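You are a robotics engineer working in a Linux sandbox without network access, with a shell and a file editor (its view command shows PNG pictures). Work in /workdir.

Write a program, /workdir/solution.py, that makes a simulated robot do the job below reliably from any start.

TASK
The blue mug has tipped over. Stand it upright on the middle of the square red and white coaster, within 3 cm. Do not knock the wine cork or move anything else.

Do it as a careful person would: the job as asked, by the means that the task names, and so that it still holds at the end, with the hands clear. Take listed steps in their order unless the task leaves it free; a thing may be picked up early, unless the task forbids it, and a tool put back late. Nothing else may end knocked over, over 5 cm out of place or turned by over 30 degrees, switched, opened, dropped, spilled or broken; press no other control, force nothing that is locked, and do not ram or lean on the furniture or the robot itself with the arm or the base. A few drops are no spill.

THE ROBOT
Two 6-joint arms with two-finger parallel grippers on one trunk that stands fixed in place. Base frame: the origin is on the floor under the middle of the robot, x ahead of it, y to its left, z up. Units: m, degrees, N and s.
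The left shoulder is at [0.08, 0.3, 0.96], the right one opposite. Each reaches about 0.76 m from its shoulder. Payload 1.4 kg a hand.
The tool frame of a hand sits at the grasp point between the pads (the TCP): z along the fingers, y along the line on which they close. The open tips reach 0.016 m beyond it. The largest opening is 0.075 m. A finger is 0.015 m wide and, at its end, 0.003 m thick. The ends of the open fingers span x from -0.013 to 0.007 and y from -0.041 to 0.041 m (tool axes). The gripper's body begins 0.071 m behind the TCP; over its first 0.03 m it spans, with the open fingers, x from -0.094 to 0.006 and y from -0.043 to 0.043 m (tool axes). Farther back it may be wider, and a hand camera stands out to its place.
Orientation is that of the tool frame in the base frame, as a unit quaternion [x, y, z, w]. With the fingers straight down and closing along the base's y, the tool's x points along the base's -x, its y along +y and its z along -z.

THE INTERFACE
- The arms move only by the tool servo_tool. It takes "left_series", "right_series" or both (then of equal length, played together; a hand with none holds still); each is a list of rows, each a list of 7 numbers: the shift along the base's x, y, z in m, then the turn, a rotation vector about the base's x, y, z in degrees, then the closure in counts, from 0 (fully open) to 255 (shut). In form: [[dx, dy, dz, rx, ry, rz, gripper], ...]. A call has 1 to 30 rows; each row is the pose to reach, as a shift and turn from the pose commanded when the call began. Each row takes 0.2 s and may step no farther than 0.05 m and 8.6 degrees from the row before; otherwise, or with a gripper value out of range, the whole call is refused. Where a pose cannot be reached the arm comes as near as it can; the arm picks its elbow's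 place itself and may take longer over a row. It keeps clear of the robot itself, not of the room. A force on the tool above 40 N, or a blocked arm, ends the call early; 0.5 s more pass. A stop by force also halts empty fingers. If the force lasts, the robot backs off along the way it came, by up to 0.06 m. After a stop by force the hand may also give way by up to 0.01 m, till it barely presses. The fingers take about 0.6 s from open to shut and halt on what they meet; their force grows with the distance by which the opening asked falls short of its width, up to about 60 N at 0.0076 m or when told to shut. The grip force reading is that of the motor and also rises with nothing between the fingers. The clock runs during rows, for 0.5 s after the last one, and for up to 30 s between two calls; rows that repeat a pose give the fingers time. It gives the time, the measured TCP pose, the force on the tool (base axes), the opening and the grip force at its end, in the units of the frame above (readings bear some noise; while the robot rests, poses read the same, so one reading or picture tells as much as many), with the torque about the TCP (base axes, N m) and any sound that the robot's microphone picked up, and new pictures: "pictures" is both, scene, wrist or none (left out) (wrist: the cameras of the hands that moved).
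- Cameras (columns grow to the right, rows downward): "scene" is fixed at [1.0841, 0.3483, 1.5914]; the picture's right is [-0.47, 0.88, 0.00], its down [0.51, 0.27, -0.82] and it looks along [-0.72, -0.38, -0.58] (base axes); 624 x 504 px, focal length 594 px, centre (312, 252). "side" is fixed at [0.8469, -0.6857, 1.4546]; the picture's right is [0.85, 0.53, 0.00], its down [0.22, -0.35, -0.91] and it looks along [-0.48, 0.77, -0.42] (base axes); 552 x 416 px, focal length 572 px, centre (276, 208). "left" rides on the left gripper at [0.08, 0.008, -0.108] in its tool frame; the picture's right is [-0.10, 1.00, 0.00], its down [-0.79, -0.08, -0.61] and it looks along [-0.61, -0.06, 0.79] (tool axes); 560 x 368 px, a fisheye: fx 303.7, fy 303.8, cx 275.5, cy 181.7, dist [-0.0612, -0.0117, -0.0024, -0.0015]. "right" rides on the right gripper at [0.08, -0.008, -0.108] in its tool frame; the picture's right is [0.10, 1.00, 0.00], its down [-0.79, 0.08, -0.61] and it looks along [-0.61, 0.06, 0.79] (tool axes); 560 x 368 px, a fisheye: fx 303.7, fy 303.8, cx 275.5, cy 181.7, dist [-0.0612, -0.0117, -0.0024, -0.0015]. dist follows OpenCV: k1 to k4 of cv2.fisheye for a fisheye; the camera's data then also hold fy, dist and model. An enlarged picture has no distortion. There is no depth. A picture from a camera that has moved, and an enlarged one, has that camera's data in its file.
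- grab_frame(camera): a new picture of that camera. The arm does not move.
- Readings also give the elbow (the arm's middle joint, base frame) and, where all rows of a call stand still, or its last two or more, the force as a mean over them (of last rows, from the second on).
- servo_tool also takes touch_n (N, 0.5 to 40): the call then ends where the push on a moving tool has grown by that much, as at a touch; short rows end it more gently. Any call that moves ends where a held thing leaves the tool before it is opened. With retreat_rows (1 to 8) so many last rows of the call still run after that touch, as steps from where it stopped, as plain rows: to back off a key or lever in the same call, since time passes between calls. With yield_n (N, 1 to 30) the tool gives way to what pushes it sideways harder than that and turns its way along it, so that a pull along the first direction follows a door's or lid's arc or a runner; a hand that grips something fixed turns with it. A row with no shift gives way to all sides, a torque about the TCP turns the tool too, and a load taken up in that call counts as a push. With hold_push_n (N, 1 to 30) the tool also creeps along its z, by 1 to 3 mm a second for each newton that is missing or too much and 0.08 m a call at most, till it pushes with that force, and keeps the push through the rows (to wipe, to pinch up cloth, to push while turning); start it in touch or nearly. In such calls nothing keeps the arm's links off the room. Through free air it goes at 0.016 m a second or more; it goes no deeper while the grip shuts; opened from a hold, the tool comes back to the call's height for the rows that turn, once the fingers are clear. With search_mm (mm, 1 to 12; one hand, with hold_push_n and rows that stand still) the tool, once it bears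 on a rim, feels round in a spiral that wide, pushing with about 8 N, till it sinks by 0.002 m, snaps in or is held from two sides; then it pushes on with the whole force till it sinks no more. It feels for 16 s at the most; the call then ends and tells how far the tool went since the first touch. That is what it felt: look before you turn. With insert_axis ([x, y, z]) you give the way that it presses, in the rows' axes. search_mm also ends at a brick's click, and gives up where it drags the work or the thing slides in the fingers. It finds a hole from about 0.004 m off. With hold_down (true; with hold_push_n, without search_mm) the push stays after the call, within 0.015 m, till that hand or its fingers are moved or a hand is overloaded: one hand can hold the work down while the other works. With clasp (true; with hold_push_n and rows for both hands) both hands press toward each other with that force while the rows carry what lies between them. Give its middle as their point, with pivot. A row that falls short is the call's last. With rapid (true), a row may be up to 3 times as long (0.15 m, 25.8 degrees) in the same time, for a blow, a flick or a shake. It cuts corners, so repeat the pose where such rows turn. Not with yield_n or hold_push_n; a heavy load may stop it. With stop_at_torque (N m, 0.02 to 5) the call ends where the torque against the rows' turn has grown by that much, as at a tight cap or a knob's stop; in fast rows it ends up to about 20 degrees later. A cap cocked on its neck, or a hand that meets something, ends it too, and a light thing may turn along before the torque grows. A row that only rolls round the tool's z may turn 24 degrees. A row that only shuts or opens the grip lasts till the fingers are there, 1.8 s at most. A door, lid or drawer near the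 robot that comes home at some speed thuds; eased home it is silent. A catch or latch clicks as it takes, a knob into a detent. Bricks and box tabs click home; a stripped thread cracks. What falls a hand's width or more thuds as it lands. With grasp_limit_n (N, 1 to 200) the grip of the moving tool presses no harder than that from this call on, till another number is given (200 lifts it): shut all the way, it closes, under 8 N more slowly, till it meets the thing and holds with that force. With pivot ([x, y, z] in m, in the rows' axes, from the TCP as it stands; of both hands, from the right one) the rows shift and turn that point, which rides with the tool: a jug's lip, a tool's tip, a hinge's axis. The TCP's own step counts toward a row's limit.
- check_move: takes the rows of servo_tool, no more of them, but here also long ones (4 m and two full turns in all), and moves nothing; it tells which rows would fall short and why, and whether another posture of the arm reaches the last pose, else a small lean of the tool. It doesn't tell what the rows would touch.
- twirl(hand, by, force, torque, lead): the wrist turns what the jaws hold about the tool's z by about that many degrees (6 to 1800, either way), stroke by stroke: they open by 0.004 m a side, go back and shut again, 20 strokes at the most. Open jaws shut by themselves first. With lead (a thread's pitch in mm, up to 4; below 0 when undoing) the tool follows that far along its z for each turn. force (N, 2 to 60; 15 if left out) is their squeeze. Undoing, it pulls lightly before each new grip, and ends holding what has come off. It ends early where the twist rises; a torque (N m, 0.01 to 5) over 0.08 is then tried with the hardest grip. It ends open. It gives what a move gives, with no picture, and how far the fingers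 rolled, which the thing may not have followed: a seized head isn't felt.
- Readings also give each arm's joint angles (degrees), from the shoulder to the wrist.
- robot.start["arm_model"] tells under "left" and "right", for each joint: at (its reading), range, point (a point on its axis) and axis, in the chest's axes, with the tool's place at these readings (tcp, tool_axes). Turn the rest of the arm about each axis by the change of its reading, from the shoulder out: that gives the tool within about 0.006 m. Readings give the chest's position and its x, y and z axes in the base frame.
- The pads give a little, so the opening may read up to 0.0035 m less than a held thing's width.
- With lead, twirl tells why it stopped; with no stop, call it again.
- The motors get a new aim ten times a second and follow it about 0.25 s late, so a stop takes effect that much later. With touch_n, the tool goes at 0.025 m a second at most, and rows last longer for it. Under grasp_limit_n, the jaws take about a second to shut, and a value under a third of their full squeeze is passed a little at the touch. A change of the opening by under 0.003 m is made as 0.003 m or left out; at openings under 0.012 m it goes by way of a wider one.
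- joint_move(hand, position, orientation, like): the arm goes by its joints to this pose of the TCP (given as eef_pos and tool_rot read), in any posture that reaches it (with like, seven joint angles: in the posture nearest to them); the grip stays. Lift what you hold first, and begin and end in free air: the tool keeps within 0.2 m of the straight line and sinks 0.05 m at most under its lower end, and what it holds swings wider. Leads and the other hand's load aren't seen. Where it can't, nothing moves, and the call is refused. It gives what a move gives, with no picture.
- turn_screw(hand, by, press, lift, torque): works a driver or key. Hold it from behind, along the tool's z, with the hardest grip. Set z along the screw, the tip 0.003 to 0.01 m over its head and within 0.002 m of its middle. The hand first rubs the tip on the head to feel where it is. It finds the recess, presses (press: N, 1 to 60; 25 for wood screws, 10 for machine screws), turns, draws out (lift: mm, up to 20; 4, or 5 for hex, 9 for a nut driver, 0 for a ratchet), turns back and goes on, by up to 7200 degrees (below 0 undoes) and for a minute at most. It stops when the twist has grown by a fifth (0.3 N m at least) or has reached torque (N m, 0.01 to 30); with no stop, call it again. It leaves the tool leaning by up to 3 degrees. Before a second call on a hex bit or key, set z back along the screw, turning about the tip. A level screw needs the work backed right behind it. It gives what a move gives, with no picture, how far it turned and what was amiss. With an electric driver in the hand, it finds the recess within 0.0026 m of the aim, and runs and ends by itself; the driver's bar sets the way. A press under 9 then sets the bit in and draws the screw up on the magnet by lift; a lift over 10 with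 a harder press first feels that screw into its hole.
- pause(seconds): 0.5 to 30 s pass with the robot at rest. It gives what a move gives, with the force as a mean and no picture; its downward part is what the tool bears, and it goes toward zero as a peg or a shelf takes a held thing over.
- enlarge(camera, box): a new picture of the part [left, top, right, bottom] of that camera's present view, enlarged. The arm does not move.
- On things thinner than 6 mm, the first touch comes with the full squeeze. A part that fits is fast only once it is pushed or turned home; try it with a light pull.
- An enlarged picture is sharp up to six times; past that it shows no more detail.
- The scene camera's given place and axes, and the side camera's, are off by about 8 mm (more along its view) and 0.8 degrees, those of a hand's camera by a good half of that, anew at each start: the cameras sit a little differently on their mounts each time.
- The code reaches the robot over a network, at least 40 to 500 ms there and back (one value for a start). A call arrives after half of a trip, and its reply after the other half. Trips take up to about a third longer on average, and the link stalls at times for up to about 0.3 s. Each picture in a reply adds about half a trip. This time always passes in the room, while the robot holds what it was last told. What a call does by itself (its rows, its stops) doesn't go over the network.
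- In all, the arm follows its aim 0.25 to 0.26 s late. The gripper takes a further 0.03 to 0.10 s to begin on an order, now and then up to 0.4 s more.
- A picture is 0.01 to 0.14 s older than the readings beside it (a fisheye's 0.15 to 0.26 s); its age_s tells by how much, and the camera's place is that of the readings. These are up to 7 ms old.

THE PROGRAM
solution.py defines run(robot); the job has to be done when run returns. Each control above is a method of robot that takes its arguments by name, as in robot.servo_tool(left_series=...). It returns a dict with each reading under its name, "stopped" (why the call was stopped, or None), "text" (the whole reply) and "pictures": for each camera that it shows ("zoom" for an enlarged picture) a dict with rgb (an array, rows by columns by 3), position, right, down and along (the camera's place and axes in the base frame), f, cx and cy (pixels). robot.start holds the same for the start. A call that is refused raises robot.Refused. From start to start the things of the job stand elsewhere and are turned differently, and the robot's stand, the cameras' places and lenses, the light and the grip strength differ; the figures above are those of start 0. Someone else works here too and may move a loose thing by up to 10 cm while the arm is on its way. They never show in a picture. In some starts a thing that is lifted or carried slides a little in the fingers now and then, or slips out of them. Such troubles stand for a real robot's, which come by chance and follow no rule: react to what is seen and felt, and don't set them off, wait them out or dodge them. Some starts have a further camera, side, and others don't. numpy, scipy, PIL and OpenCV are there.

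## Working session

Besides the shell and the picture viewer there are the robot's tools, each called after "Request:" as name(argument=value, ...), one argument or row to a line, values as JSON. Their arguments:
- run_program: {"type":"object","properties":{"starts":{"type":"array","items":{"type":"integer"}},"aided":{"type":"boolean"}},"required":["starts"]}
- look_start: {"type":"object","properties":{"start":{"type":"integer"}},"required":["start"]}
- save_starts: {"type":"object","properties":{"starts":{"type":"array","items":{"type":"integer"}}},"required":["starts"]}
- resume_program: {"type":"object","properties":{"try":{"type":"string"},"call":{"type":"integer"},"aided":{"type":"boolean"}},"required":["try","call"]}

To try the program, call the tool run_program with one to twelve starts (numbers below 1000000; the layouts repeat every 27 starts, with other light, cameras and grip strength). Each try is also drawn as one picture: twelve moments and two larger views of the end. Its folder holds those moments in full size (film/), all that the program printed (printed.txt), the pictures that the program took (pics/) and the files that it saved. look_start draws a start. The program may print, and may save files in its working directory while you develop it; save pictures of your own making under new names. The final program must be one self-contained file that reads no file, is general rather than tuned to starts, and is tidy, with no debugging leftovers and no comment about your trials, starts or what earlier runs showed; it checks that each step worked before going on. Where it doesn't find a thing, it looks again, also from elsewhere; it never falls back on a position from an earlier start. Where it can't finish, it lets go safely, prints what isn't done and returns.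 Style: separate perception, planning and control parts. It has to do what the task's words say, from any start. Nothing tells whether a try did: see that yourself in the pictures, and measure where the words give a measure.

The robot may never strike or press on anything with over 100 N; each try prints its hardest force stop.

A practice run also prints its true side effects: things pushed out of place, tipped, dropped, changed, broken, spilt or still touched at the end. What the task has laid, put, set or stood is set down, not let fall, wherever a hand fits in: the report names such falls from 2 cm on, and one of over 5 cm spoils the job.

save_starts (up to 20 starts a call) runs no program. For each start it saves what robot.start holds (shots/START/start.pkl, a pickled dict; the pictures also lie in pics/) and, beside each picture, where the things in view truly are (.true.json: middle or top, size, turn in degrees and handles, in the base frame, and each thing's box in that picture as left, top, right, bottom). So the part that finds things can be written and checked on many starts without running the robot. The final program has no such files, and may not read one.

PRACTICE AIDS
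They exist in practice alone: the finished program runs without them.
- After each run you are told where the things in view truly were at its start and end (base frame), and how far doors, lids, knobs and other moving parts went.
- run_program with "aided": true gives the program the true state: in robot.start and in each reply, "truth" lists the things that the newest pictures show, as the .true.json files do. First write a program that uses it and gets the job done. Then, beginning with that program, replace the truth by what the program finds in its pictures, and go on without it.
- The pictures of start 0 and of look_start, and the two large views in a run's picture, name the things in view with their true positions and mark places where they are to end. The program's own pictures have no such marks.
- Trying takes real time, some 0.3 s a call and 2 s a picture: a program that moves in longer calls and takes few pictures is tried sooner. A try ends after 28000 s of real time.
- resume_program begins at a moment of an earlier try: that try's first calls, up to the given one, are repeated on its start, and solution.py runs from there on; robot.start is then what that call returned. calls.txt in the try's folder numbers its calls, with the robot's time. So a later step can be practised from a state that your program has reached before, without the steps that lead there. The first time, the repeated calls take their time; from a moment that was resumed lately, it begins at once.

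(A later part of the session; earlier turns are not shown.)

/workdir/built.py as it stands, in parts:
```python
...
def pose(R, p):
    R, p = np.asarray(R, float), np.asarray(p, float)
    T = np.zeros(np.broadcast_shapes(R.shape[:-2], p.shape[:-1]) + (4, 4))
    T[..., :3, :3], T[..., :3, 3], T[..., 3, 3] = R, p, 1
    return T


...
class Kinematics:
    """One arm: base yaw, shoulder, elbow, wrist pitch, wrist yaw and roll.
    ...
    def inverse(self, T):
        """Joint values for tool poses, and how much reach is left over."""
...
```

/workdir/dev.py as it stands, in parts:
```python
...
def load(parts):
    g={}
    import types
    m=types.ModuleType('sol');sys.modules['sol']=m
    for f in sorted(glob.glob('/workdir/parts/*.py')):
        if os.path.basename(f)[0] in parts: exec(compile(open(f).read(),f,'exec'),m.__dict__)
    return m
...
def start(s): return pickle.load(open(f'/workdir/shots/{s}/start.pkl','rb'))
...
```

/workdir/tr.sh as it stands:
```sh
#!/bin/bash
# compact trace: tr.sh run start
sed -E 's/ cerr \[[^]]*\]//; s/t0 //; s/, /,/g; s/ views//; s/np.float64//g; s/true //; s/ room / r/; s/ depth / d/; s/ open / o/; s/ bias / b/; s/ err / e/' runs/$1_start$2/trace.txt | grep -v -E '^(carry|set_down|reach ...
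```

```bash
cd /workdir && cat parts/2_*.py
```

```text
# ======================================================================
# Perception
# ======================================================================

GRANITE = np.array([1.0, 0.8, 0.6])
BLUE = 0.13
MAP_CORNER, MAP_SIZE, MAP_STEP = np.array([0.28, -0.40]), np.array([0.64, 1.06]), 0.004

# How far a pose may be off before it is fitted: three shifts and three turns.
AT_REST = np.array([0.02, 0.02, 0.002, 0.03, 0.03, 0.3])
PROPPED = np.repeat([0.015, 0.25], 3)
KNOWN = np.repeat([0.001, 0.01], 3)
IN_HAND = np.repeat([0.012, 0.1], 3)
HAND_READING = np.repeat([0.008, 0.035], 3)


def counter_grid(step=MAP_STEP, z=COUNTER):
    """Points on the part of the counter that the arms work on."""
    xy = MAP_CORNER + np.moveaxis(np.indices(np.round(MAP_SIZE / step).astype(int)), 0, -1) * step
    return np.dstack([xy, np.full(xy.shape[:2], z)])


def ramp(value, low, high):
    return np.clip((np.nan_to_num(value, nan=low) - low) / (high - low), 0, 1)


def blueness(red, green, blue):
    return (blue - np.maximum(red, green)) / (blue + 0.15)


def yellowness(red, green, blue):
    """Below zero for the granite's browns and greys, above for cork and green glass."""
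    return np.log(green / red) - 0.55 * np.log(blue / green)


class View:
    """A white-balanced picture with the pose of its camera (x right, y down, z along).

    It takes over the balance and the pose correction of the view that it is like.
    """
    WIDEST = np.radians(66)

    def __init__(self, picture, like=None):
        rgb = picture["rgb"].astype(np.float32) + 2
        self.focal = np.array([picture["f"], picture.get("fy", picture["f"])])
        self.centre = np.array([picture["cx"], picture["cy"]]) - 0.5
        self.dist = picture["dist"] if picture.get("model") == "fisheye" else None
        self.read = pose(frame(picture["along"], picture["right"]), picture["position"])
        self.pose = self.read if like is None else like.pose @ np.linalg.inv(like.read) @ self.read
        self.gain = self.white_balance(rgb) if like is None else like.gain
        self.rgb = rgb * self.gain
        self.blueness = blueness(*cv2.split(self.rgb))

    def white_balance(self, rgb):
        """The gains that give the granite its usual colour."""
        colours = self.sample(rgb, counter_grid()[40:110, 50:220]).reshape(-1, 3)
        brown = colours[(colours[:, 0] > 1.08 * colours[:, 1]) & (colours[:, 1] > 1.12 * colours[:, 2])]
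        return np.float32(GRANITE / np.median(brown, axis=0) if len(brown) > 200 else np.full(3, 1 / 120))

    @property
    def eye(self):
        return self.pose[:3, 3]

    def bend(self, angle):
        return angle * np.polyval([*self.dist[::-1], 1], angle * angle)

    def project(self, points):
        """Pixels of points; far outside the picture for those behind the camera."""
        local = (points - self.eye) @ self.pose[:3, :3]
        off_axis = np.hypot(local[..., 0], local[..., 1]) + 1e-9
        angle = np.arctan2(off_axis, local[..., 2])
        out = np.tan(angle) if self.dist is None else self.bend(angle)
        pixels = self.centre + self.focal * local[..., :2] * (out / off_axis)[..., None]
        return np.where((angle < self.WIDEST)[..., None], pixels, -1e4)

    def rays(self, pixels):
        flat = (pixels - self.centre) / self.focal
        out = np.linalg.norm(flat, axis=-1, keepdims=True) + 1e-9
        angles = np.linspace(0, self.WIDEST, 200)
        angle = np.arctan(out) if self.dist is None else np.interp(out, self.bend(angles), angles)
        return np.concatenate([flat / out * np.sin(angle), np.cos(angle)], -1) @ self.pose[:3, :3].T

    def on_level(self, pixels, z):
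        """Where the rays of pixels meet a level plane."""
        rays = self.rays(pixels)
        return self.eye + rays * ((z - self.eye[2]) / np.minimum(rays[..., 2], -1e-3))[..., None]

    def sample(self, layer, points):
        """A layer's values at points; NaN outside the picture."""
        pixels = self.project(points).astype(np.float32).reshape(-1, 2)
        rows = np.resize(pixels, (len(pixels) // 1000 + 1, 1000, 2))
        values = cv2.remap(layer, rows, None, cv2.INTER_LINEAR, borderValue=[np.nan] * 3)
        channels = layer.shape[2:]
        return values.reshape(-1, *channels)[:len(pixels)].reshape(points.shape[:-1] + channels)


# ---- Bringing the views into one frame by the counter's speckle ----

def speckle(view):
    """The counter's pattern as seen from straight above."""
    light = np.log(view.sample(view.rgb.sum(2), counter_grid(MAP_STEP / 2) - [MAP_STEP / 4, MAP_STEP / 4, 0]))
    light = cv2.resize(light, None, fx=0.5, fy=0.5, interpolation=cv2.INTER_AREA)
    detail = np.nan_to_num(cv2.GaussianBlur(light, (0, 0), 0.7) - cv2.GaussianBlur(light, (0, 0), 2.5))
    return detail / np.sqrt(cv2.GaussianBlur(detail ** 2, (0, 0), 4.0) + 0.03 ** 2)


def match_speckle(view, other, reach):
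    """Pairs of pixels at which two views show the same spot of the counter."""
    half, reach, grid = 8, int(reach / MAP_STEP), counter_grid()
    A, B = speckle(view), np.pad(speckle(other), reach)
    here, there = [], []
    for i in range(half, A.shape[0] - half, half):
        for j in range(half, A.shape[1] - half, half):
            patch = A[i - half:i + half + 1, j - half:j + half + 1]
            if patch.std() > 0.6:
                area = B[i - half:i + half + 2 * reach + 1, j - half:j + half + 2 * reach + 1]
                scores = cv2.matchTemplate(area, patch, cv2.TM_CCORR) / np.sum(patch ** 2)
                _, best, _, (dj, di) = cv2.minMaxLoc(scores)
                if best > 0.5 and 0 < min(di, dj) and max(di, dj) < 2 * reach:
                    peak = np.maximum(scores[di - 1:di + 2, dj - 1:dj + 2] - best / 2, 0)
                    fraction = np.array([peak.sum(1), peak.sum(0)]) @ [-1, 0, 1] / peak.sum()
                    shift = np.array([di, dj]) - reach + fraction
                    here.append(grid[i, j])
                    there.append(grid[i, j] + np.append(shift, 0) * MAP_STEP)
    return view.project(np.reshape(here, (-1, 3))), other.project(np.reshape(there, (-1, 3)))


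def swing_into_place(view, others):
    """Turn a view about its camera so that most of the speckle agrees with the other views."""
    pairs = [(other, *match_speckle(view, other, 0.10)) for other in others]
    rays = np.vstack([view.rays(here) for _, here, _ in pairs])
    aims = np.vstack([unit(other.on_level(there, COUNTER) - view.eye) for other, _, there in pairs])
    agreed, rng = np.zeros(len(rays), bool), np.random.default_rng(0)
    for _ in range(300 if len(rays) >= 10 else 0):
        pick = rng.choice(len(rays), 3, replace=False)
        swing = best_turn(rays[pick], aims[pick])
        close = np.linalg.norm(rays @ swing.T - aims, axis=1) < 0.02
        if np.trace(swing) > 1 + 2 * np.cos(np.radians(14)) and close.sum() > agreed.sum():
            agreed = close
    if agreed.sum() >= 10:
        view.pose = pose(best_turn(rays[agreed], aims[agreed]) @ view.pose[:3, :3], view.eye)


def adjust(views, reach):
    """Move the views, within their doubt, until they agree; gives each one's count of matches."""
    pairs = [(a, b, *match_speckle(a, b, reach)) for a, b in combinations(views, 2)]
    doubt = np.concatenate([np.repeat([0.008, 0.012 if view.dist is None else 0.05], 3) for view in views])

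    def misses(changes):
        for view, change in zip(views, changes.reshape(-1, 6)):
            view.pose = nudged(view.read, change)
        return [np.clip(b.project(a.on_level(here, COUNTER)) - there, -50, 50) for a, b, here, there in pairs]

    def errors(changes):
        miss = np.vstack(misses(changes))
        return np.r_[(miss / np.sqrt(1 + np.sum(miss ** 2, 1, keepdims=True) / 4)).ravel(), changes / doubt]

    start = np.concatenate([change_between(view.read, view.pose) for view in views])
    left_over = misses(least_squares(errors, start, x_scale=doubt, max_nfev=30).x)
    return [sum(np.sum(np.linalg.norm(miss, axis=1) < 1.5)
                for miss, pair in zip(left_over, pairs) if view in pair[:2]) for view in views]


def register(views):
    """Correct the poses of views by name; gives those that could be brought to agree."""
    every = list(views.values())
    for i in range(1, len(every)):
        swing_into_place(every[i], every[:i])
    for reach in (0.04, 0.02, 0.012):
        matches = adjust(every, reach)
    return {name: view for (name, view), count in zip(views.items(), matches) if count >= 25}


def bare_counter(views):
    """For each map point, the share of a mug's footprint where two views see the counter itself."""
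    agreement = [cv2.GaussianBlur(a * b, (0, 0), 3.5) for a, b in combinations(map(speckle, views), 2)]
    return cv2.blur(np.float32(np.max(agreement, axis=0) > 0.4), (25, 25))


# ---- The mug ----

def beside_body(points, eyes):
    """Whether points of the mug's frame are seen clear of its body."""
    sight = unit((eyes - points) * [1, 1, 0])
    return np.abs(np.cross(sight, points)[..., 2]) > MUG_RADIUS + 0.004


def mug_outline(eye):
    """Points on the border of the blue, and the ways out of it, for an eye in the mug's frame."""
    bearing = np.arctan2(eye[1], eye[0])
    half = np.arccos(min(MUG_RADIUS / np.hypot(eye[0], eye[1]), 1.0))
    heights = np.tile(np.linspace(0.012, 0.088, 14), 2)[:, None]
    flank = radial(bearing + half * np.repeat([-1, 1], 14))
    arc = radial(bearing + half * np.linspace(-0.9, 0.9, 18))

    wall = flank * (MUG_RADIUS - MUG_TAPER * (MUG_HEIGHT - heights)) + heights * UP
    rim = arc * (MUG_RADIUS - 0.0007) + (MUG_HEIGHT - 0.0008) * UP
    rim_out = unit(np.cross(np.cross(arc, UP), eye - rim))

    foot = arc * FOOT_RADIUS + FOOT_ROUNDING * UP
    foot_out = unit(np.cross(np.cross(UP, arc), eye - foot))
    bulge = np.hypot(foot_out[:, 2], np.maximum(np.sum(foot_out * arc, 1), 0))
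    foot = foot + foot_out * FOOT_ROUNDING * bulge[:, None]

    loop = HANDLE_LINE[1:-1]
    loop_out = unit(np.cross(HANDLE_LINE[2:] - HANDLE_LINE[:-2], eye - loop))
    loop, loop_out = np.vstack([loop, loop]), np.vstack([loop_out, -loop_out])
    loop = loop + loop_out * np.linalg.norm(loop_out * HANDLE_HALF_WIDTHS, axis=1, keepdims=True)
    clear = beside_body(loop, eye)
    return np.vstack([wall, rim, foot, loop[clear]]), np.vstack([flank, rim_out, foot_out, loop_out[clear]])


def measure_outline(view, mug, reach):
    """Outline points, their ways out, how far out the blue truly ends, and the noise of that."""
    points, outs = mug_outline(apply(np.linalg.inv(mug), view.eye[None])[0])
    points, outs = apply(mug, points), outs @ mug[:3, :3].T
    pixel = np.linalg.norm(points.mean(0) - view.eye) / view.focal[0]
    steps = np.linspace(-1, 1, 61) * (reach + 2 * pixel)
    blue = view.sample(view.blueness, points[:, None] + steps[:, None] * outs[:, None]) - BLUE
    inner, outer = blue[:, :-1], blue[:, 1:]
    ends = np.where((inner > 0) & (outer <= 0),
                    steps[:-1] + (steps[1] - steps[0]) * inner / np.maximum(inner - outer, 1e-6), np.inf)
    ends = ends[np.arange(len(ends)), np.abs(ends).argmin(1)]
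    seen = np.isfinite(ends)
    return points[seen], outs[seen], ends[seen], np.hypot(0.6 * pixel, 0.0006)


def fit_mug(guess, doubt, views, own=None):
    """The mug's pose that fits its outlines best. The working hand's own view is moved to fit too."""
    middle, weights = pose(guess[:3, :3], mug_middle(guess)), 1 / np.r_[doubt, HAND_READING] ** 2
    to_foot = pose(np.eye(3), -UP * MUG_HEIGHT / 2)
    camera = own.pose if own else None
    change = np.zeros(12)
    for reach in (0.024, 0.018, 0.012, 0.008, 0.005, 0.004, 0.003, 0.003):
        normal, pull = np.diag(weights), -weights * change
        now = nudged(middle, change[:6])
        for view in views + [own] if own else views:
            points, outs, ends, noise = measure_outline(view, now @ to_foot, reach)
            by_mug, by_camera = (np.hstack([outs, np.cross(points - origin, outs)])
                                 for origin in (now[:3, 3], view.eye))
            J = np.hstack([by_mug, -by_camera * (view is own)])
            trust = 0.25 / noise ** 2 / (1 + (ends / (0.4 * reach + noise)) ** 2) ** 2
            normal, pull = normal + (J.T * trust) @ J, pull + (J.T * trust) @ ends
        change += np.linalg.solve(normal, pull)
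        if own:
            own.pose = nudged(camera, change[6:])
    return nudged(middle, change[:6]) @ to_foot


def mug_evidence(view, mugs):
    """How much of each supposed mug a view bears out, and how much of it lies in the picture.

    Both count in side views of the mug. The wall and the handle must be blue,
    the mouth pale and the foot tan.
    """
    wall = np.vstack([circle(MUG_RADIUS - 0.001, z, 16) for z in np.linspace(0.009, 0.086, 5)])
    disc = np.vstack([circle(0.026, 0, 8), circle(0.01, 0, 2)])
    body, loop = np.vstack([wall, disc + UP * MUG_HEIGHT, disc]), HANDLE_LINE[1:-1]
    faces = np.vstack([unit(wall * [1, 1, 0]) * np.pi / len(wall), [UP * 0.04] * 10, [-UP * 0.04] * 10])
    paleness = np.repeat([0, 1, -0.5, 0], [len(wall), 10, 10, len(loop)])
    eyes = apply(np.linalg.inv(mugs), view.eye[None])
    share = np.hstack([np.maximum(np.sum(unit(eyes - body) * faces, -1), 0), 0.025 * beside_body(loop, eyes)])
    red, green, blue = np.moveaxis(view.sample(view.rgb, apply(mugs, np.vstack([body, loop]))), -1, 0)
    is_blue = np.tanh((blueness(red, green, blue) - BLUE) / 0.08)
    is_pale = np.tanh((green / red - 0.868) / 0.03)
    fits = np.where(paleness == 0, is_blue, np.where(is_blue > 0, -1, paleness * is_pale))
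    return np.nansum(share * fits, 1), np.sum(share * np.isfinite(red), 1)


def support(views, mugs):
    """The evidence of all views; one in which the mug is hidden counts as none."""
    return sum(np.maximum(mug_evidence(view, np.asarray(mugs))[0], 0) for view in views)


def merit(views, mug):
    """A fitted mug's support, and about as much again where its outlines are met closely."""
    outlines = [measure_outline(view, mug, 0.003) for view in views]
    met = sum(np.exp(-(ends / noise) ** 2).sum() for _, _, ends, noise in outlines)
    return support(views, [mug])[0] + met / 70


def shows_mug(view, mug):
    evidence, in_picture = np.ravel(mug_evidence(view, mug[None]))
    return in_picture > 0.12 and evidence > 0.55 * in_picture


def resting_mugs():
    """For each way in which the mug can rest, its poses all round with its middle over the origin."""
    lying = [turn(0, MUG_TAPER - np.pi / 2) @ turn(2, roll) for roll in (HANDLE_DROOP, np.pi - HANDLE_DROOP)]
    turns = [turn(2, np.radians(np.arange(0, 360, step))) @ rest
             for rest, step in zip(lying + [np.eye(3), turn(0, np.pi)], (15, 15, 30, 30))]
    return [at_height(pose(R, -R[:, :, 2] * MUG_HEIGHT / 2), 0.0) for R in turns]


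def blue_spots(views):
    """Places on the counter where some view shows a patch of the mug's blue."""
    spots = []
    for view in views:
        _, _, stats, middles = cv2.connectedComponentsWithStats(np.uint8(view.blueness > 1.6 * BLUE))
        for pixels, spot in zip(stats[1:, cv2.CC_STAT_AREA], view.on_level(middles[1:], COUNTER + 0.045)):
            area = pixels * (np.linalg.norm(spot - view.eye) / view.focal[0]) ** 2
            on_map = np.all(np.abs(spot[:2] - MAP_CORNER - MAP_SIZE / 2) < MAP_SIZE / 2)
            if 0.0008 < area < 0.02 and on_map and all(np.linalg.norm(spot - s) > 0.025 for s in spots):
                spots.append(spot)
    return [spot * [1, 1, 0] for spot in spots]


def find_mug(views):
    """The resting mug's pose, or None. It counts as propped up only where that fits clearly better."""
    def best(mugs):
        return max(mugs, key=lambda mug: merit(views, mug))

    offsets = np.vstack([circle(0, 0, 1), circle(0.012, 0, 6), circle(0.024, 0, 12)])
    fitted = []
    for spot, resting in product(blue_spots(views), resting_mugs()):
        mugs = shifted(resting[:, None], spot + offsets)
        scores = support(views, mugs.reshape(-1, 4, 4)).reshape(mugs.shape[:2])
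        for i in np.argsort(-scores.max(1))[:len(resting) // 8]:
            fitted.append(fit_mug(mugs[i, scores[i].argmax()], AT_REST, views))
    if not fitted:
        return None
    flat, propped = best(fitted), best(fit_mug(mug, PROPPED, views) for mug in fitted)
    for _ in range(2):
        propped = best([propped, fit_mug(propped @ END_OVER_END, PROPPED, views)])
    mug = propped if merit(views, propped) > merit(views, flat) + 0.7 else flat
    return mug if support(views, [mug])[0] > 0.5 else None


def find_held_mug(guess, views, own):
    """The held mug's pose, also if it has slid down the fingers, and the hand's view moved to fit."""
    fits = []
    for slide in (0.0, 0.018):
        moved = copy(own)
        mug = fit_mug(shifted(guess, -slide * guess[:3, 2]), IN_HAND, views, moved)
        fits.append((support(views + [moved], [mug])[0] - 3 * slide, mug, moved))
    return max(fits, key=lambda fit: fit[0])[1:]


# ---- The coaster and what stands in the way ----

def find_coaster(views):
    """The coaster's middle, by its red ring on white as seen from above, or None."""
    step = 0.002
    grid = counter_grid(step, COUNTER + COASTER_THICKNESS)
    reds = whites = 0
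    for view in views:
        red, green, blue = np.moveaxis(view.sample(view.rgb, grid), -1, 0)
        reds = reds + ramp((red + blue / 2 - 1.5 * green) / (red + 0.3), 0.08, 0.3)
        whites = whites + ramp(np.minimum(green, blue / 0.85), 0.9, 1.4)
    offsets = np.moveaxis(np.mgrid[-36:37, -36:37], 0, -1) * step
    scores = 0
    for yaw in np.radians(np.arange(0, 90, 5)):
        local = np.abs(offsets @ turn(2, yaw)[:2, :2])
        from_edge = local.max(-1) - COASTER_SIDE / 2
        from_ring = np.abs(np.linalg.norm(np.maximum(local - 0.029, 0), axis=-1) - 0.0095)
        ring, beside = from_ring < 0.0025, (from_ring > 0.004) & (from_ring < 0.008)
        card, outside = beside & (from_edge < 0), (from_edge > 0.002) & (from_edge < 0.008)
        red, white = (np.maximum(cv2.filter2D(layer, -1, np.float32(a / a.sum() - b / b.sum())), 0)
                      for layer, a, b in ((reds, ring, beside), (whites, card, outside)))
        scores = np.maximum(scores, np.sqrt(red * white))
    best = np.unravel_index(scores.argmax(), scores.shape)
    return grid[best][:2] if scores[best] > 0.5 else None


def find_uprights(views, colour, radius, levels, top, least):
    """The likeliest places at which a round thing of this colour stands out; each view scores up to 1."""
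    grid, scores = counter_grid(), 0
    across, beyond = (radius - 0.006) * np.linspace(-1, 1, 5), radius + 0.008
    for view in views:
        layer = cv2.GaussianBlur(colour(*cv2.split(view.rgb)), (0, 0), 0.7)
        away = unit((grid - view.eye) * [1, 1, 0])
        aside = np.cross(away, UP)
        body, *around = (
            np.nan_to_num(view.sample(layer, np.array(
                [grid + aside * side + away * depth + UP * z for side in sides for z in heights]))).mean(0)
            for sides, heights, depth in ((across, levels, 0), ([-beyond], levels, 0), ([beyond], levels, 0),
                                          (across, [-0.004], -beyond), (across, [top + 0.004], beyond)))
        scores = scores + np.maximum(body - np.max(around, axis=0), 0)
    window = np.ones((2 * int(2 * beyond / MAP_STEP) + 1,) * 2)
    peaks = (scores >= cv2.dilate(scores, window)) & (scores > max(0.75 * scores.max(), least))
    return grid[peaks][:, :2]


def find_corks(views):
    """The cork, and whatever looks as much like it, as posts (x, y, radius, top)."""
    def cream(red, green, blue):
        return ramp(-np.abs(yellowness(red, green, blue) - 0.08), -0.11, -0.04) * ramp(green, 0.4, 0.65)

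    places = find_uprights(views, cream, CORK_RADIUS, (0.008, 0.019, 0.03), CORK_HEIGHT, 1.2)
    return [(x, y, CORK_RADIUS, COUNTER + CORK_HEIGHT) for x, y in places]


def find_bottles(views):
    """The wine bottle as posts (x, y, radius, top)."""
    def olive(red, green, blue):
        return ramp(yellowness(red, green, blue), -0.02, 0.06) * ramp(-green, -1.1, -0.8)

    places = find_uprights(views, olive, BOTTLE_RADIUS, np.linspace(0.015, 0.19, 6), BOTTLE_HEIGHT, 0.95)
    return [(x, y, radius, COUNTER + top) for x, y in places
            for radius, top in ((BOTTLE_RADIUS, BOTTLE_SHOULDER), (BOTTLE_NECK, BOTTLE_HEIGHT))]


def find_fruit(views):
    """The lemon and the lime on the board as posts (x, y, radius, top)."""
    def citrus(red, green, blue):
        return ramp(yellowness(red, green, blue), 0.25, 0.5) * ramp(green, 0.6, 0.9)

    places = find_uprights(views, citrus, 0.8 * FRUIT_RADIUS, (0.04, 0.05, 0.06), FRUIT_TOP, 0.9)
    return [(x, y, FRUIT_RADIUS, COUNTER + FRUIT_TOP) for x, y in places]


@dataclass
class Layout:
    """What has been seen on the counter."""
    mug: np.ndarray
    coaster: np.ndarray
    corks: list
    bottles: list
    fruit: list
    bare: np.ndarray

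    @property
    def posts(self):
        return self.corks + self.bottles + self.fruit

    @property
    def front(self):
        """The x of the counter's front edge."""
        profile = np.percentile(self.bare, 85, axis=1)
        return MAP_CORNER[0] + MAP_STEP * np.argmax(profile > 0.6)

    def bareness(self, points):
        cells = ((points[..., :2] - MAP_CORNER) / MAP_STEP).astype(int)
        cells = np.clip(cells, 0, np.array(self.bare.shape) - 1)
        return self.bare[cells[..., 0], cells[..., 1]]

    def refresh_mug(self, views):
        """Take note of a resting mug that is no longer where it was; True if so."""
        seen = find_mug(views)
        if seen is None or np.subtract(*support(views, [seen, self.mug])) < 0.15:
            return False
        shift = np.linalg.norm(mug_middle(seen) - mug_middle(self.mug))
        moved = shift > 0.008 or seen[:3, 2] @ self.mug[:3, 2] < 0.98
        if moved:
            self.mug = seen
        return moved

    def refresh_coaster(self, views):
        """Take note of a moved coaster; True if it has moved."""
        seen = find_coaster(views)
        moved = seen is not None and np.linalg.norm(seen - self.coaster) > 0.008
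        if moved:
            self.coaster = seen
        return moved

    def refresh_corks(self, views):
        """Take note of corks in new places; gives them."""
        news = [seen for seen in find_corks(views)
                if all(np.linalg.norm(np.subtract(seen, known)) > 0.025 for known in self.corks)]
        self.corks += news
        return news


class Eyes:
    """The robot's cameras, with the corrections that the latest survey gave them."""

    def __init__(self, robot):
        self.robot = robot
        self.fixed = [name for name in robot.start["pictures"] if name not in HANDS]
        self.known, self.steady = {}, []

    def first_glance(self):
        """Roughly where the start's pictures show the mug and the coaster."""
        views = [View(self.robot.start["pictures"][name]) for name in self.fixed]
        mug = find_mug(views)
        places = [None if mug is None else mug_middle(mug)[:2], find_coaster(views)]
        return [place for place in places if place is not None]

    def picture(self, camera):
        return self.robot.grab_frame(camera=camera)["pictures"][camera]

    def survey(self):
        """The layout as all cameras show it, or None if the mug or the coaster isn't seen."""
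        self.known = {name: View(self.picture(name)) for name in (*self.fixed, *HANDS)}
        self.steady = register(self.known)
        views = list(self.steady.values())
        if len(views) < 2:
            return None
        mug, coaster = find_mug(views), find_coaster(views)
        if mug is None or coaster is None:
            return None
        return Layout(mug, coaster, find_corks(views), find_bottles(views), find_fruit(views),
                      bare_counter(views))

    def watch(self, working):
        """New views of the cameras that have kept still since the survey."""
        return [View(self.picture(name), self.known[name]) for name in self.steady if name != working]

    def own_view(self, arm):
        """A new view of the working hand's camera, placed where the hand is thought to be."""
        view = View(self.picture(arm.hand), self.known[arm.hand])
        view.pose = arm.tool @ np.linalg.inv(arm.reading) @ view.read
        return view
```

```bash
cd /workdir && ./tr.sh 036 60 | head -60; cat > t_blk.py <<'EOF'
import pickle,sys,numpy as np
sys.path.insert(0,'/workdir')
import built as S
from spy import start
log=pickle.load(open('runs/036_start60/log.pkl','rb'))
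st=start(11)
kin=S.Kinematics(st,'left')
np.set_printoptions(precision=1,suppress=True,linewidth=200)
print(np.degrees(kin.low),np.degrees(kin.high),kin.signs)
for n,name,kw,r,truth in log:
    if name=='servo_tool' and 55<n<112 and 'left_series' in kw:
        T=S.pose(S.Rotation.from_quat(r['left_tool_rot']).as_matrix(),r['left_eef_pos'])
        q,sp=kin.inverse(T)
        j=(np.array(r['left_joint angles'])[kin.JOINTS]-kin.ZERO)*kin.signs
        print(n,len(kw['left_series']),'ik',np.degrees(q),'real',j,'sp %.0f'%(sp*1000),r['stopped'],np.array(r['left_contact_force']),np.array(r['left_eef_pos'])*1000)
EOF
python3 t_blk.py
```

```text
survey True #7 [644,-138] h1 tilt89 e[5,1,-2] [0,1,0]
    steady ['scene','left','right'] corks [[628,208]] [621,207] bottles [[4,-2]]
pinch ('left',True,[-9,-34,77],'lean',(50.0))
sight True #18 [644,-138] h1 tilt89 e[5,1,-2] [0,0,0] b[-2,4,-2,0,0,0] o48.0/0N r56/123
sight True #22 [644,-138] h1 tilt89 e[5,1,-2] [0,0,0] b[-2,8,-2,0,0,0] o48.0/0N r43/123
sight True #26 [644,-138] h1 tilt89 e[5,1,-2] [0,0,0] b[-1,8,-2,0,0,-1] o48.0/0N r45/123
sight True #30 [644,-138] h1 tilt89 e[5,1,-2] [0,0,0] b[0,9,-3,0,0,-1] o48.0/0N r66/123
track #37 [654,-139] h2 tilt88 e[4,0,-1] [1,-1,3] b[0,6,-5,0,1,-2] o9.4/50N r65/117 d31
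track #41 [651,-138] h9 tilt87 e[5,1,-2] [1,0,3] b[1,6,-6,0,1,-2] o9.4/50N r64/119 d31
track #45 [651,-138] h29 tilt86 e[5,1,-1] [1,0,4] b[2,6,-6,0,1,-2] o9.4/50N r64/119 d31
track #49 [661,-88] h13 tilt63 e[5,0,0] [-1,2,19] b[0,4,-3,-1,0,-2] o5.5/49N r80/79 d12
track #53 [566,8] h15 tilt42 e[5,-2,1] [0,0,4] b[2,5,3,-1,-1,-1] o5.5/50N r127/114 d14
track #57 [536,74] h3 tilt23 e[6,-2,2] [1,5,5] b[3,3,4,-1,-1,-2] o5.5/50N r149/96 d11
track #61 [531,143] h11 tilt1 e[7,-2,1] [-2,1,2] b[2,0,5,-1,0,-2] o5.5/50N r131/57 d9
convey False #61 [531,143] h11 tilt1 e[7,-2,1] [-2,1,2] b[2,0,5,-1,0,-2] o5.5/50N r131/57 d9
track #65 [534,140] h0 tilt1 e[6,-3,2] [0,1,2] b[-1,-1,7,-1,0,-2] o5.5/50N r128/57 d7
let_go None t74 #67 [535,143] h0 tilt2 e[5,-3,3] [-3,1,2]
survey True #71 [535,143] h0 tilt2 e[5,-3,2] [-2,2,2]
    steady ['scene','left','right'] corks [[632,208]] [621,207] bottles [[-4,-10]]
pinch ('left',True,[-4,34,78],'lean',(45.0))
reach False t94 #78 [535,143] h0 tilt2 e[5,-3,2] [-2,2,2] b[0,0,0,0,0,0] o48.0/0N r170/56
let_go None t94 #78 [535,143] h0 tilt2 e[5,-3,2] [-2,2,2]
survey True #83 [535,143] h0 tilt2 e[7,-3,1] [-3,2,2]
    steady ['scene','left','right'] corks [[632,208]] [621,207] bottles [[0,-6]]
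pinch ('left',True,[-4,34,78],'lean',(45.0))
reach False t117 #90 [535,143] h0 tilt2 e[7,-3,1] [-3,2,2] b[0,0,0,0,0,0] o48.0/0N r164/56
let_go None t117 #90 [535,143] h0 tilt2 e[7,-3,1] [-3,2,2]
survey True #94 [535,143] h0 tilt2 e[7,-5,1] [-3,2,2]
    steady ['scene','left','right'] corks [[632,208]] [621,207] bottles [[4,-6]]
pinch ('left',True,[-4,34,78],'lean',(45.0))
sight False #104 [535,143] h0 tilt2 e[7,-5,1] [-3,2,2] b[0,0,0,0,0,0] o48.0/0N r158/56
reach False #104 [535,143] h0 tilt2 e[7,-5,1] [-3,2,2] b[0,0,0,0,0,0] o48.0/0N r158/56
let_go None #104 [535,143] h0 tilt2 e[7,-5,1] [-3,2,2]
survey True #108 [535,143] h0 tilt2 e[7,-5,1] [-2,3,34]
    steady ['scene','left','right'] corks [[632,208]] [621,207] bottles [[4,-6]]
pinch ('left',True,[-13,-32,78],'lean',(45.0))
sight False #118 [535,143] h0 tilt2 e[7,-5,1] [-2,3,34] b[0,0,0,0,0,0] o48.0/0N r120/56
reach False #118 [535,143] h0 tilt2 e[7,-5,1] [-2,3,34] b[0,0,0,0,0,0] o48.0/0N r120/56
let_go None #118 [535,143] h0 tilt2 e[7,-5,1] [-2,3,34]
survey True #122 [535,143] h0 tilt2 e[7,-7,1] [-3,2,2]
    steady ['scene','left','right'] corks [[632,208]] [621,207] bottles [[4,-6]]
pinch ('left',True,[-4,34,78],'lean',(45.0))
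sight False #132 [535,143] h0 tilt2 e[7,-7,1] [-3,2,2] b[0,0,0,0,0,0] o48.0/0N r118/56
reach False #132 [535,143] h0 tilt2 e[7,-7,1] [-3,2,2] b[0,0,0,0,0,0] o48.0/0N r118/56
let_go None #132 [535,143] h0 tilt2 e[7,-7,1] [-3,2,2]
survey True #136 [535,143] h0 tilt2 e[5,-5,2] [-3,2,2]
    steady ['scene','left','right'] corks [[632,208]] [621,207] bottles [[-12,-18]]
pinch ('left',True,[-4,34,78],'lean',(45.0))
sight False #146 [535,143] h0 tilt2 e[5,-5,2] [-3,2,2] b[0,0,0,0,0,0] o48.0/0N r116/56
reach False #146 [535,143] h0 tilt2 e[5,-5,2] [-3,2,2] b[0,0,0,0,0,0] o48.0/0N r116/56
let_go None #146 [535,143] h0 tilt2 e[5,-5,2] [-3,2,2]
survey True #150 [535,143] h0 tilt2 e[5,-6,2] [-2,2,3]
    steady ['scene','left','right'] corks [[636,212]] [621,207] bottles [[-4,-10]]
pinch ('left',True,[-4,34,78],'lean',(45.0))
sight False #160 [535,143] h0 tilt2 e[5,-6,2] [-2,2,3] b[0,0,0,0,0,0] o48.0/0N r103/56
reach False #160 [535,143] h0 tilt2 e[5,-6,2] [-2,2,3] b[0,0,0,0,0,0] o48.0/0N r103/56
let_go None #160 [535,143] h0 tilt2 e[5,-6,2] [-2,2,3]
survey True #164 [535,143] h0 tilt2 e[7,-5,1] [-3,2,2]
    steady ['scene','left','right'] corks [[636,212]] [621,207] bottles [[-8,-14]]
pinch ('left',True,[-4,34,78],'lean',(45.0))
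[-173.  -88.  -88.  -88.  -88. -118.] [148. 118.  85.  88.  88. 118.] [-1.  1.  1.  1.  1. -1.]
58 6 ik [-23.   54.1 -72.1  85.    4.4 -11.2] real [-23.   54.7 -73.4  85.7   4.3 -11.2] sp 0 None [ 5.1 -1.9 -2.8] [ 524.1  107.3 1009.2]
62 5 ik [-22.9  50.1 -61.5  78.    4.3 -11. ] real [-22.9  50.1 -61.6  78.1   4.3 -11. ] sp 4 None [11.4 -4.9  3.8] [528.1 106.5 998.7]
66 3 ik [-23.   50.1 -61.4  77.5   4.4 -10.9] real [-23.   50.  -61.3  77.5   4.4 -11. ] sp 4 None [ 4.1 -1.6  1.1] [529.8 105.3 998.8]
67 6 ik [-23.1  53.1 -74.6  85.8   4.8 -10.7] real [-23.   52.3 -73.   85.    4.8 -10.7] sp 0 None [-1.5  0.8 -1. ] [ 524.4  108.7 1028.5]
68 20 ik [-24.8  44.7 -71.3  80.5  -0.5  -5.5] real [-24.8  49.5 -81.3  85.5  -0.5  -5.5] sp 0 stopped in row 20 (left hand): the arm was blocked; the commanded pose is now the measured one [ 5.5 -2.4  6.1] [ 515.3   83.6 1091.8]
72 8 ik [-18.1  34.5 -68.3  70.3  14.  -15.8] real [-18.1  42.1 -83.7  78.3  14.1 -15.8] sp 1 None [12.7 -5.9 15.1] [ 549.9  170.2 1187.9]
75 8 ik [-18.9  32.5 -67.2  72.7  19.4 -20.8] real [-18.9  40.6 -83.7  81.3  19.5 -20.9] sp 2 None [12.7 -6.2 20.5] [ 536.5  180.  1193.8]
78 14 ik [-19.8  42.1 -69.   78.6  21.8 -23.7] real [-19.7  48.3 -81.6  85.1  21.7 -23.7] sp 1 stopped in row 14 (left hand): the arm was blocked; the commanded pose is now the measured one [ 3.8 -1.7  6.4] [ 548.2  173.  1110.6]
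79 17 ik [-21.4  39.7 -70.9  79.9   3.5  -6.8] real [-21.4  45.1 -81.9  85.5   3.4  -6.8] sp 1 stopped in row 17 (left hand): the arm was blocked; the commanded pose is now the measured one [ 3.7 -2.   5.8] [ 521.   124.9 1132. ]
84 7 ik [-16.5  32.2 -68.6  71.   15.7 -16.9] real [-16.5  39.7 -83.9  78.8  15.8 -16.9] sp 1 None [13.2 -4.4 15.5] [ 543.2  191.6 1207.5]
87 8 ik [-18.1  33.9 -68.7  74.8  21.4 -23.3] real [-18.   41.2 -83.7  82.5  21.3 -23.3] sp 1 None [13.9 -6.6 21.6] [ 537.8  191.2 1186.5]
90 14 ik [-19.   43.4 -70.2  79.7  21.7 -24.6] real [-19.   48.9 -81.3  85.4  21.6 -24.6] sp 1 stopped in row 14 (left hand): the arm was blocked; the commanded pose is now the measured one [ 3.8 -2.   7.4] [ 550.1  178.3 1103.9]
91 20 ik [-22.4  45.5 -68.4  68.2  18.1 -23.3] real [-22.4  52.3 -82.5  75.4  18.1 -23.3] sp 1 None [11.7 -5.8 11.2] [ 580.9  123.4 1098.9]
95 7 ik [-22.3  46.1 -69.7  67.9  18.3 -23.9] real [-22.3  52.7 -83.2  74.8  18.3 -23.9] sp 1 None [16.  -7.8 15.7] [ 584.4  122.7 1101.7]
98 11 ik [-22.4  46.4 -70.4  67.9  18.4 -24.1] real [-22.4  52.4 -82.6  74.1  18.4 -24.1] sp 1 None [15.5 -7.3 15. ] [ 585.5  121.6 1102.6]
101 14 ik [-22.4  46.2 -69.8  67.6  18.6 -24.3] real [-22.4  52.6 -83.1  74.5  18.5 -24.2] sp 1 None [15.7 -8.5 15.4] [ 585.7  122.3 1102.4]
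105 13 ik [-22.4  46.2 -70.1  65.8  18.4 -23.5] real [-22.4  52.2 -82.3  72.1  18.5 -23.5] sp 1 None [11.7 -5.6  9.8] [ 591.5  120.2 1108. ]
109 7 ik [-21.9  46.8 -69.7  51.5  22.8 -20.2] real [-21.9  53.2 -82.9  58.3  22.8 -20.3] sp 1 None [ 20.2 -10.7  21.1] [ 635.5  123.6 1143.5]
```

```bash
cd /workdir && cat > t_elb.py <<'EOF'
import pickle,sys,glob,numpy as np
sys.path.insert(0,'/workdir')
import built as S
from spy import start
st=start(11)
K={h:S.Kinematics(st,h) for h in S.HANDS}
k=K['left'];print('straight',np.degrees(np.arctan2(k.forearm[2],k.forearm[0]))-90,k.upper_arm,k.forearm)
out=[]
for f in sorted(glob.glob('runs/*/log.pkl')):
    try:log=pickle.load(open(f,'rb'))
    except Exception as e:continue
    m=(0,0,0);bl=0
    for row in log:
        n,name,kw,r=row[:4]
        for h in S.HANDS:
            if h+'_joint angles' in r:
                e=r[h+'_joint angles'][3]-90
                if e<m[0]:m=(e,n,h)
        if r.get('stopped') and 'blocked' in r['stopped']:bl+=1
    out.append((m[0],f,m[1:],bl))
out.sort()
for o in out[:40]:print(o)
print(len(out),[o[1] for o in out if o[3]])
EOF
python3 t_elb.py; cat spy.py
```

```text
straight -76.2361835039749 0.2639665335643544 [0.245 0.    0.06 ]
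from dev import *
class Spy:
    """wraps the robot and logs the truth at every call"""
    def __init__(s,robot,keep=False,hide_side=False):
        s.r=robot;s.start=robot.start;s.Refused=robot.Refused;s.T={};s.log=[];s.n=0;s.shut=-9;s.keep=keep;s.note(robot.start,'start',{})
        if hide_side: s.start=dict(robot.start,pictures={k:v for k,v in robot.start['pictures'].items() if k!='side'})
    def note(s,r,name,kw):
        for t in r.get('truth',[]):
            if t['name'] in('mug','coaster','wine cork','red wine bottle','lemon','wooden spoon'):
                o=s.T.get(t['name'])
                if o and np.linalg.norm(np.array(o['centre'])-t['centre'])>0.004 and (t['name']!='mug' or s.open>0.02 and min(r.get('left_opening',1),r.get('right_opening',1))>0.02 and s.n>s.shut+5):
                    print('   !! MOVED',t['name'],o['centre'],o['yaw'],o['tilt'],'->',t['centre'],t['yaw'],t['tilt'],'call',s.n,'tcp',r.get('left_eef_pos'))
            s.T[t['name']]=t
        s.open=min(r['left_opening'],r['right_opening']) if 'left_opening' in r and 'right_opening' in r else getattr(s,'open',1)
        if s.open<0.02:s.shut=s.n
        if r.get('stopped'):print('   !! STOPPED call',s.n,r['stopped'],'|',[l for l in r['text'].split('\n') if 'sound' in l or 'heard' in l])
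        s.log.append((s.n,name,kw,{k:v for k,v in r.items() if k!='text' and (s.keep or k!='pictures')},dict(s.T)))
    def __getattr__(s,name):
        def f(**kw):
            r=getattr(s.r,name)(**kw);s.n+=1;s.note(r,name,kw);return r
        return f
    def save(s): pickle.dump(s.log,open('log.pkl','wb'))Traceback (most recent call last):
  File "/workdir/t_elb.py", line 14, in <module>
    n,name,kw,r=row[:4]
    ^^^^^^^^^^^
ValueError: not enough values to unpack (expected 4, got 3)
```

```bash
cd /workdir && sed -i 's/        n,name,kw,r=row\[:4\]/        if len(row)<4 or not isinstance(row[3],dict):continue\n        n,name,kw,r=row[:4]/' t_elb.py && python3 t_elb.py
```

```text
straight -76.2361835039749 0.2639665335643544 [0.245 0.    0.06 ]
(-83.9, 'runs/036_start60/log.pkl', (84, 'left'), 4)
(-75.1, 'runs/033_start73/log.pkl', (2, 'left'), 0)
(-74.4, 'runs/035_start67/log.pkl', (69, 'left'), 0)
(-74.2, 'runs/025_start2819/log.pkl', (36, 'left'), 0)
(-72.8, 'runs/030_start67/log.pkl', (3, 'right'), 0)
(-72.6, 'runs/014_start60/log.pkl', (59, 'left'), 0)
(-72.5, 'runs/034_start67/log.pkl', (3, 'right'), 0)
(-72.5, 'runs/035_start74/log.pkl', (63, 'left'), 0)
(-72.5, 'runs/036_start62/log.pkl', (58, 'left'), 0)
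(-72.2, 'runs/029_start67/log.pkl', (1, 'left'), 0)
(-71.5, 'runs/013_start49/log.pkl', (59, 'left'), 0)
(-70.7, 'runs/036_start54/log.pkl', (104, 'left'), 0)
(-70.4, 'runs/031_start66/log.pkl', (2, 'right'), 0)
(-69.0, 'runs/036_start50/log.pkl', (55, 'left'), 0)
(-67.7, 'runs/028_start70/log.pkl', (110, 'left'), 0)
(-66.7, 'runs/011_start23/log.pkl', (61, 'left'), 0)
(-65.7, 'runs/036_start58/log.pkl', (113, 'right'), 0)
(-62.3, 'runs/028_start74/log.pkl', (184, 'right'), 0)
(-61.8, 'runs/035_start69/log.pkl', (103, 'left'), 0)
(-58.3, 'runs/011_start25/log.pkl', (53, 'left'), 0)
(-57.9, 'runs/008_start13/log.pkl', (23, 'left'), 0)
(-57.5, 'runs/028_start66/log.pkl', (62, 'left'), 0)
(-56.9, 'runs/014_start51/log.pkl', (71, 'left'), 0)
(-56.2, 'runs/012_start23/log.pkl', (51, 'left'), 0)
(-55.0, 'runs/035_start76/log.pkl', (63, 'left'), 0)
(-54.5, 'runs/012_start39/log.pkl', (48, 'left'), 0)
(-54.4, 'runs/035_start73/log.pkl', (69, 'left'), 0)
(-53.9, 'runs/014_start54/log.pkl', (123, 'right'), 0)
(-53.7, 'runs/007_start6/log.pkl', (16, 'left'), 0)
(-53.6, 'runs/028_start73/log.pkl', (74, 'left'), 0)
(-52.6, 'runs/013_start46/log.pkl', (13, 'left'), 0)
(-52.5, 'runs/013_start50/log.pkl', (13, 'left'), 0)
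(-52.5, 'runs/035_start68/log.pkl', (119, 'right'), 0)
(-52.0, 'runs/028_start69/log.pkl', (95, 'left'), 0)
(-51.3, 'runs/007_start0/log.pkl', (15, 'left'), 0)
(-50.8, 'runs/011_start33/log.pkl', (54, 'left'), 0)
(-49.6, 'runs/028_start67/log.pkl', (67, 'left'), 0)
(-48.3, 'runs/014_start58/log.pkl', (64, 'left'), 0)
(-48.0, 'runs/035_start66/log.pkl', (62, 'left'), 0)
(-47.9, 'runs/035_start71/log.pkl', (61, 'left'), 0)
102 ['runs/036_start60/log.pkl']
```

```bash
cd /workdir && ./tr.sh 036 62 | grep -v -E "^sight True|steady" | cut -c1-150; cat runs/036_start62/printed.txt | cut -c1-200; cat edit.py
```

```text
survey True #15 [594,-138] h1 tilt89 e[5,-3,0] [0,1,0]
pinch ('left',True,[-9,-34,77],'lean',(50.0))
track #40 [621,-141] h2 tilt87 e[2,-4,2] [0,1,10] b[-6,-6,5,0,-1,0] o8.1/44N r69/109 d29
track #44 [619,-139] h3 tilt86 e[1,-5,2] [-1,1,9] b[-5,-7,4,0,0,0] o8.1/44N r68/108 d30
track #48 [619,-139] h26 tilt85 e[3,-3,1] [0,0,10] b[-3,-6,3,1,0,0] o8.1/44N r66/108 d30
track #52 [600,-101] h19 tilt64 e[3,-5,2] [-1,1,4] b[-4,-9,3,1,-1,-1] o6.5/57N r73/91 d20
track None #56 [635,-119] h1 tilt89 e[-78,69,34] [-112,-30,-73] b[-4,-9,3,1,-1,-1] o0.0/38N r83/107 d20
convey False #56 [635,-119] h1 tilt89 e[-78,69,34] [-112,-30,-73] b[-4,-9,3,1,-1,-1] o0.0/38N r83/107 d20
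let_go None t91 #58 [635,-119] h1 tilt89 e[-78,69,34] [-112,-30,-73]
survey True #63 [635,-119] h1 tilt89 e[2,0,-1] [0,1,0]
pinch None
slew None t140 #87 [647,-54] h1 tilt89 e[-5,-54,-2] [-6,13,1] b[-2,-5,8,1,2,2] o2.2/0N r147/57
let_go None t142 #88 [647,-54] h1 tilt89 e[-5,-54,-2] [-6,13,1]
survey True #92 [647,-54] h1 tilt89 e[3,-2,-1] [0,1,0]
pinch None
slew None t194 #122 [698,1] h1 tilt89 e[-24,-37,-1] [-17,35,0] b[-6,-6,9,2,3,3] o2.1/0N r108/23
let_go None t196 #123 [698,1] h1 tilt89 e[-24,-37,-1] [-17,35,0]
survey True #127 [698,1] h1 tilt89 e[4,-2,-1] [0,1,0]
pinch None
slew None t237 #145 [766,19] h1 tilt89 e[-42,-18,-1] [-12,26,1] b[-4,1,-4,0,1,1] o3.1/0N r47/10
let_go None t238 #146 [766,19] h1 tilt89 e[-42,-18,-1] [-12,26,1]
survey True #151 [766,19] h1 tilt89 e[4,-3,-1] [1,2,0]
pinch ('right',True,[-6,35,82],'lean',(65.0))
track #188 [797,18] h2 tilt86 e[3,-5,1] [0,3,-9] b[5,-13,-1,2,0,4] o7.7/57N r85/-1 d26
track #192 [794,18] h1 tilt84 e[2,-6,2] [1,0,-10] b[4,-11,-2,2,0,3] o7.7/57N r83/-2 d29
track #196 [794,18] h1 tilt80 e[1,-6,2] [1,0,-14] b[3,-10,-2,2,0,3] o6.8/57N r80/-3 d27
track #200 [793,17] h8 tilt80 e[1,-5,1] [0,0,-13] b[4,-10,-3,1,0,3] o6.8/57N r80/-2 d27
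pick_up False #200 [793,17] h8 tilt80 e[1,-5,1] [0,0,-13] b[4,-10,-3,1,0,3] o6.8/57N r80/-2 d27
track #204 [794,17] h8 tilt80 e[2,-5,1] [0,0,-13] b[5,-10,-2,1,0,3] o6.8/57N r80/-2 d27
track #208 [794,17] h4 tilt79 e[2,-6,2] [1,0,-14] b[4,-9,-1,1,0,3] o6.8/57N r81/-2 d26
track #212 [796,17] h3 tilt81 e[1,-5,2] [0,0,-13] b[3,-9,-1,1,0,2] o6.8/57N r81/-1 d26
let_go None t332 #215 [761,17] h1 tilt89 e[22,1,8] [2,-20,-6]
survey True #220 [761,17] h1 tilt89 e[3,-3,-1] [1,1,1]
pinch ('right',True,[3,35,82],'lean',(65.0))
track #252 [779,19] h1 tilt84 e[5,-5,0] [-1,5,-11] b[8,-13,-3,1,0,3] o9.1/57N r90/-2 d18
track #256 [772,18] h1 tilt83 e[6,-3,-1] [-1,3,-11] b[8,-12,-4,1,0,3] o9.1/57N r92/0 d18
track #260 [769,18] h7 tilt80 e[3,-4,-1] [-1,4,-11] b[7,-12,-5,2,0,3] o9.1/57N r93/0 d19
track #264 [768,18] h26 tilt80 e[3,-4,0] [0,2,-11] b[6,-11,-4,2,-1,3] o9.1/57N r92/0 d20
track #268 [707,4] h28 tilt63 e[4,-4,0] [0,2,-9] b[6,-10,-1,2,-1,3] o9.1/57N r86/25 d19
track #272 [644,-9] h30 tilt42 e[0,0,3] [2,2,-9] b[-2,-6,3,2,-1,3] o9.0/57N r100/66 d18
track #276 [583,-34] h26 tilt21 e[5,-2,2] [1,-1,-5] b[-3,-6,2,3,-2,3] o9.1/57N r145/103 d18
track #280 [525,-61] h28 tilt1 e[5,-2,0] [-1,-1,-3] b[-1,-2,0,1,0,3] o9.0/57N r194/147 d19
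   NONE plan_delivery stand cost 1.7387979770612634
track #284 [527,-59] h6 tilt1 e[5,-2,0] [-1,-1,-4] b[0,-2,0,1,1,3] o9.0/57N r192/145 d20
track #288 [527,-58] h1 tilt0 e[5,-2,0] [-1,-1,-4] b[0,-2,0,1,1,3] o9.0/57N r192/145 d20
let_go None t437 #290 [527,-59] h0 tilerr [5,-1,2] [-1,0,-4]
survey True #294 [527,-59] h0 tilt0 e[4,-3,1] [0,-1,-4]
pinch ('left',True,[-31,-16,77],'lean',(50.0))
track #321 [530,-62] h4 tilt1 e[5,-2,-3] [0,0,5] b[-3,2,1,0,-2,-3] o8.5/36N r208/157 d26
track #325 [530,-61] h27 tilt1 e[6,-1,-4] [-2,-1,2] b[-4,2,-2,1,-4,-3] o8.5/36N r213/158 d26
track #329 [521,-14] h26 tilt2 e[6,0,-6] [0,-2,3] b[-8,0,-2,1,-5,-4] o8.5/36N r198/132 d25
track #333 [517,47] h33 tilt1 e[7,-1,-3] [0,0,2] b[-8,-1,1,1,-5,-4] o8.5/36N r193/126 d25
track #337 [506,105] h32 tilt1 e[8,2,-5] [-2,-1,2] b[-7,-1,0,1,-4,-4] o8.5/36N r174/153 d24
track #341 [498,160] h30 tilt0 e[9,4,-6] [0,0,3] b[-5,1,-1,1,-4,-4] o8.5/36N r158/111 d24
track #345 [499,162] h9 tilt0 e[10,5,-7] [0,0,2] b[-4,1,-2,2,-3,-4] o8.5/36N r146/109 d25
let_go None t512 #347 [499,161] h1 tilerr [10,6,1] [0,-1,3]
survey True #352 [499,161] h1 tilt0 e[6,0,1] [0,-1,-3]
   slack at call 53 row 3 of 9 tilt 65
   convey failed t0 #56 true [635, -119] h1 tilt89
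   pick_up failed t0 #200 true [793, 17] h8 tilt80
   none plan_delivery 280
The mug stands on the middle of the coaster.
RESULT axis [-11, -14] worst 18 tilt 0 surveys 8
def sub(path,old,new):
    s=open(path).read();assert s.count(old)==1,(path,old,s.count(old));open(path,'w').write(s.replace(old,new))
def cut(path,a,b,new):
    s=open(path).read();i=s.index(a);j=s.index(b,i) if b else len(s);open(path,'w').write(s[:i]+new+s[j:])
G,P,L,C,J=('parts/'+n+'.py' for n in('1_geometry','2_perception','3_planning','4_control','5_task'))
```

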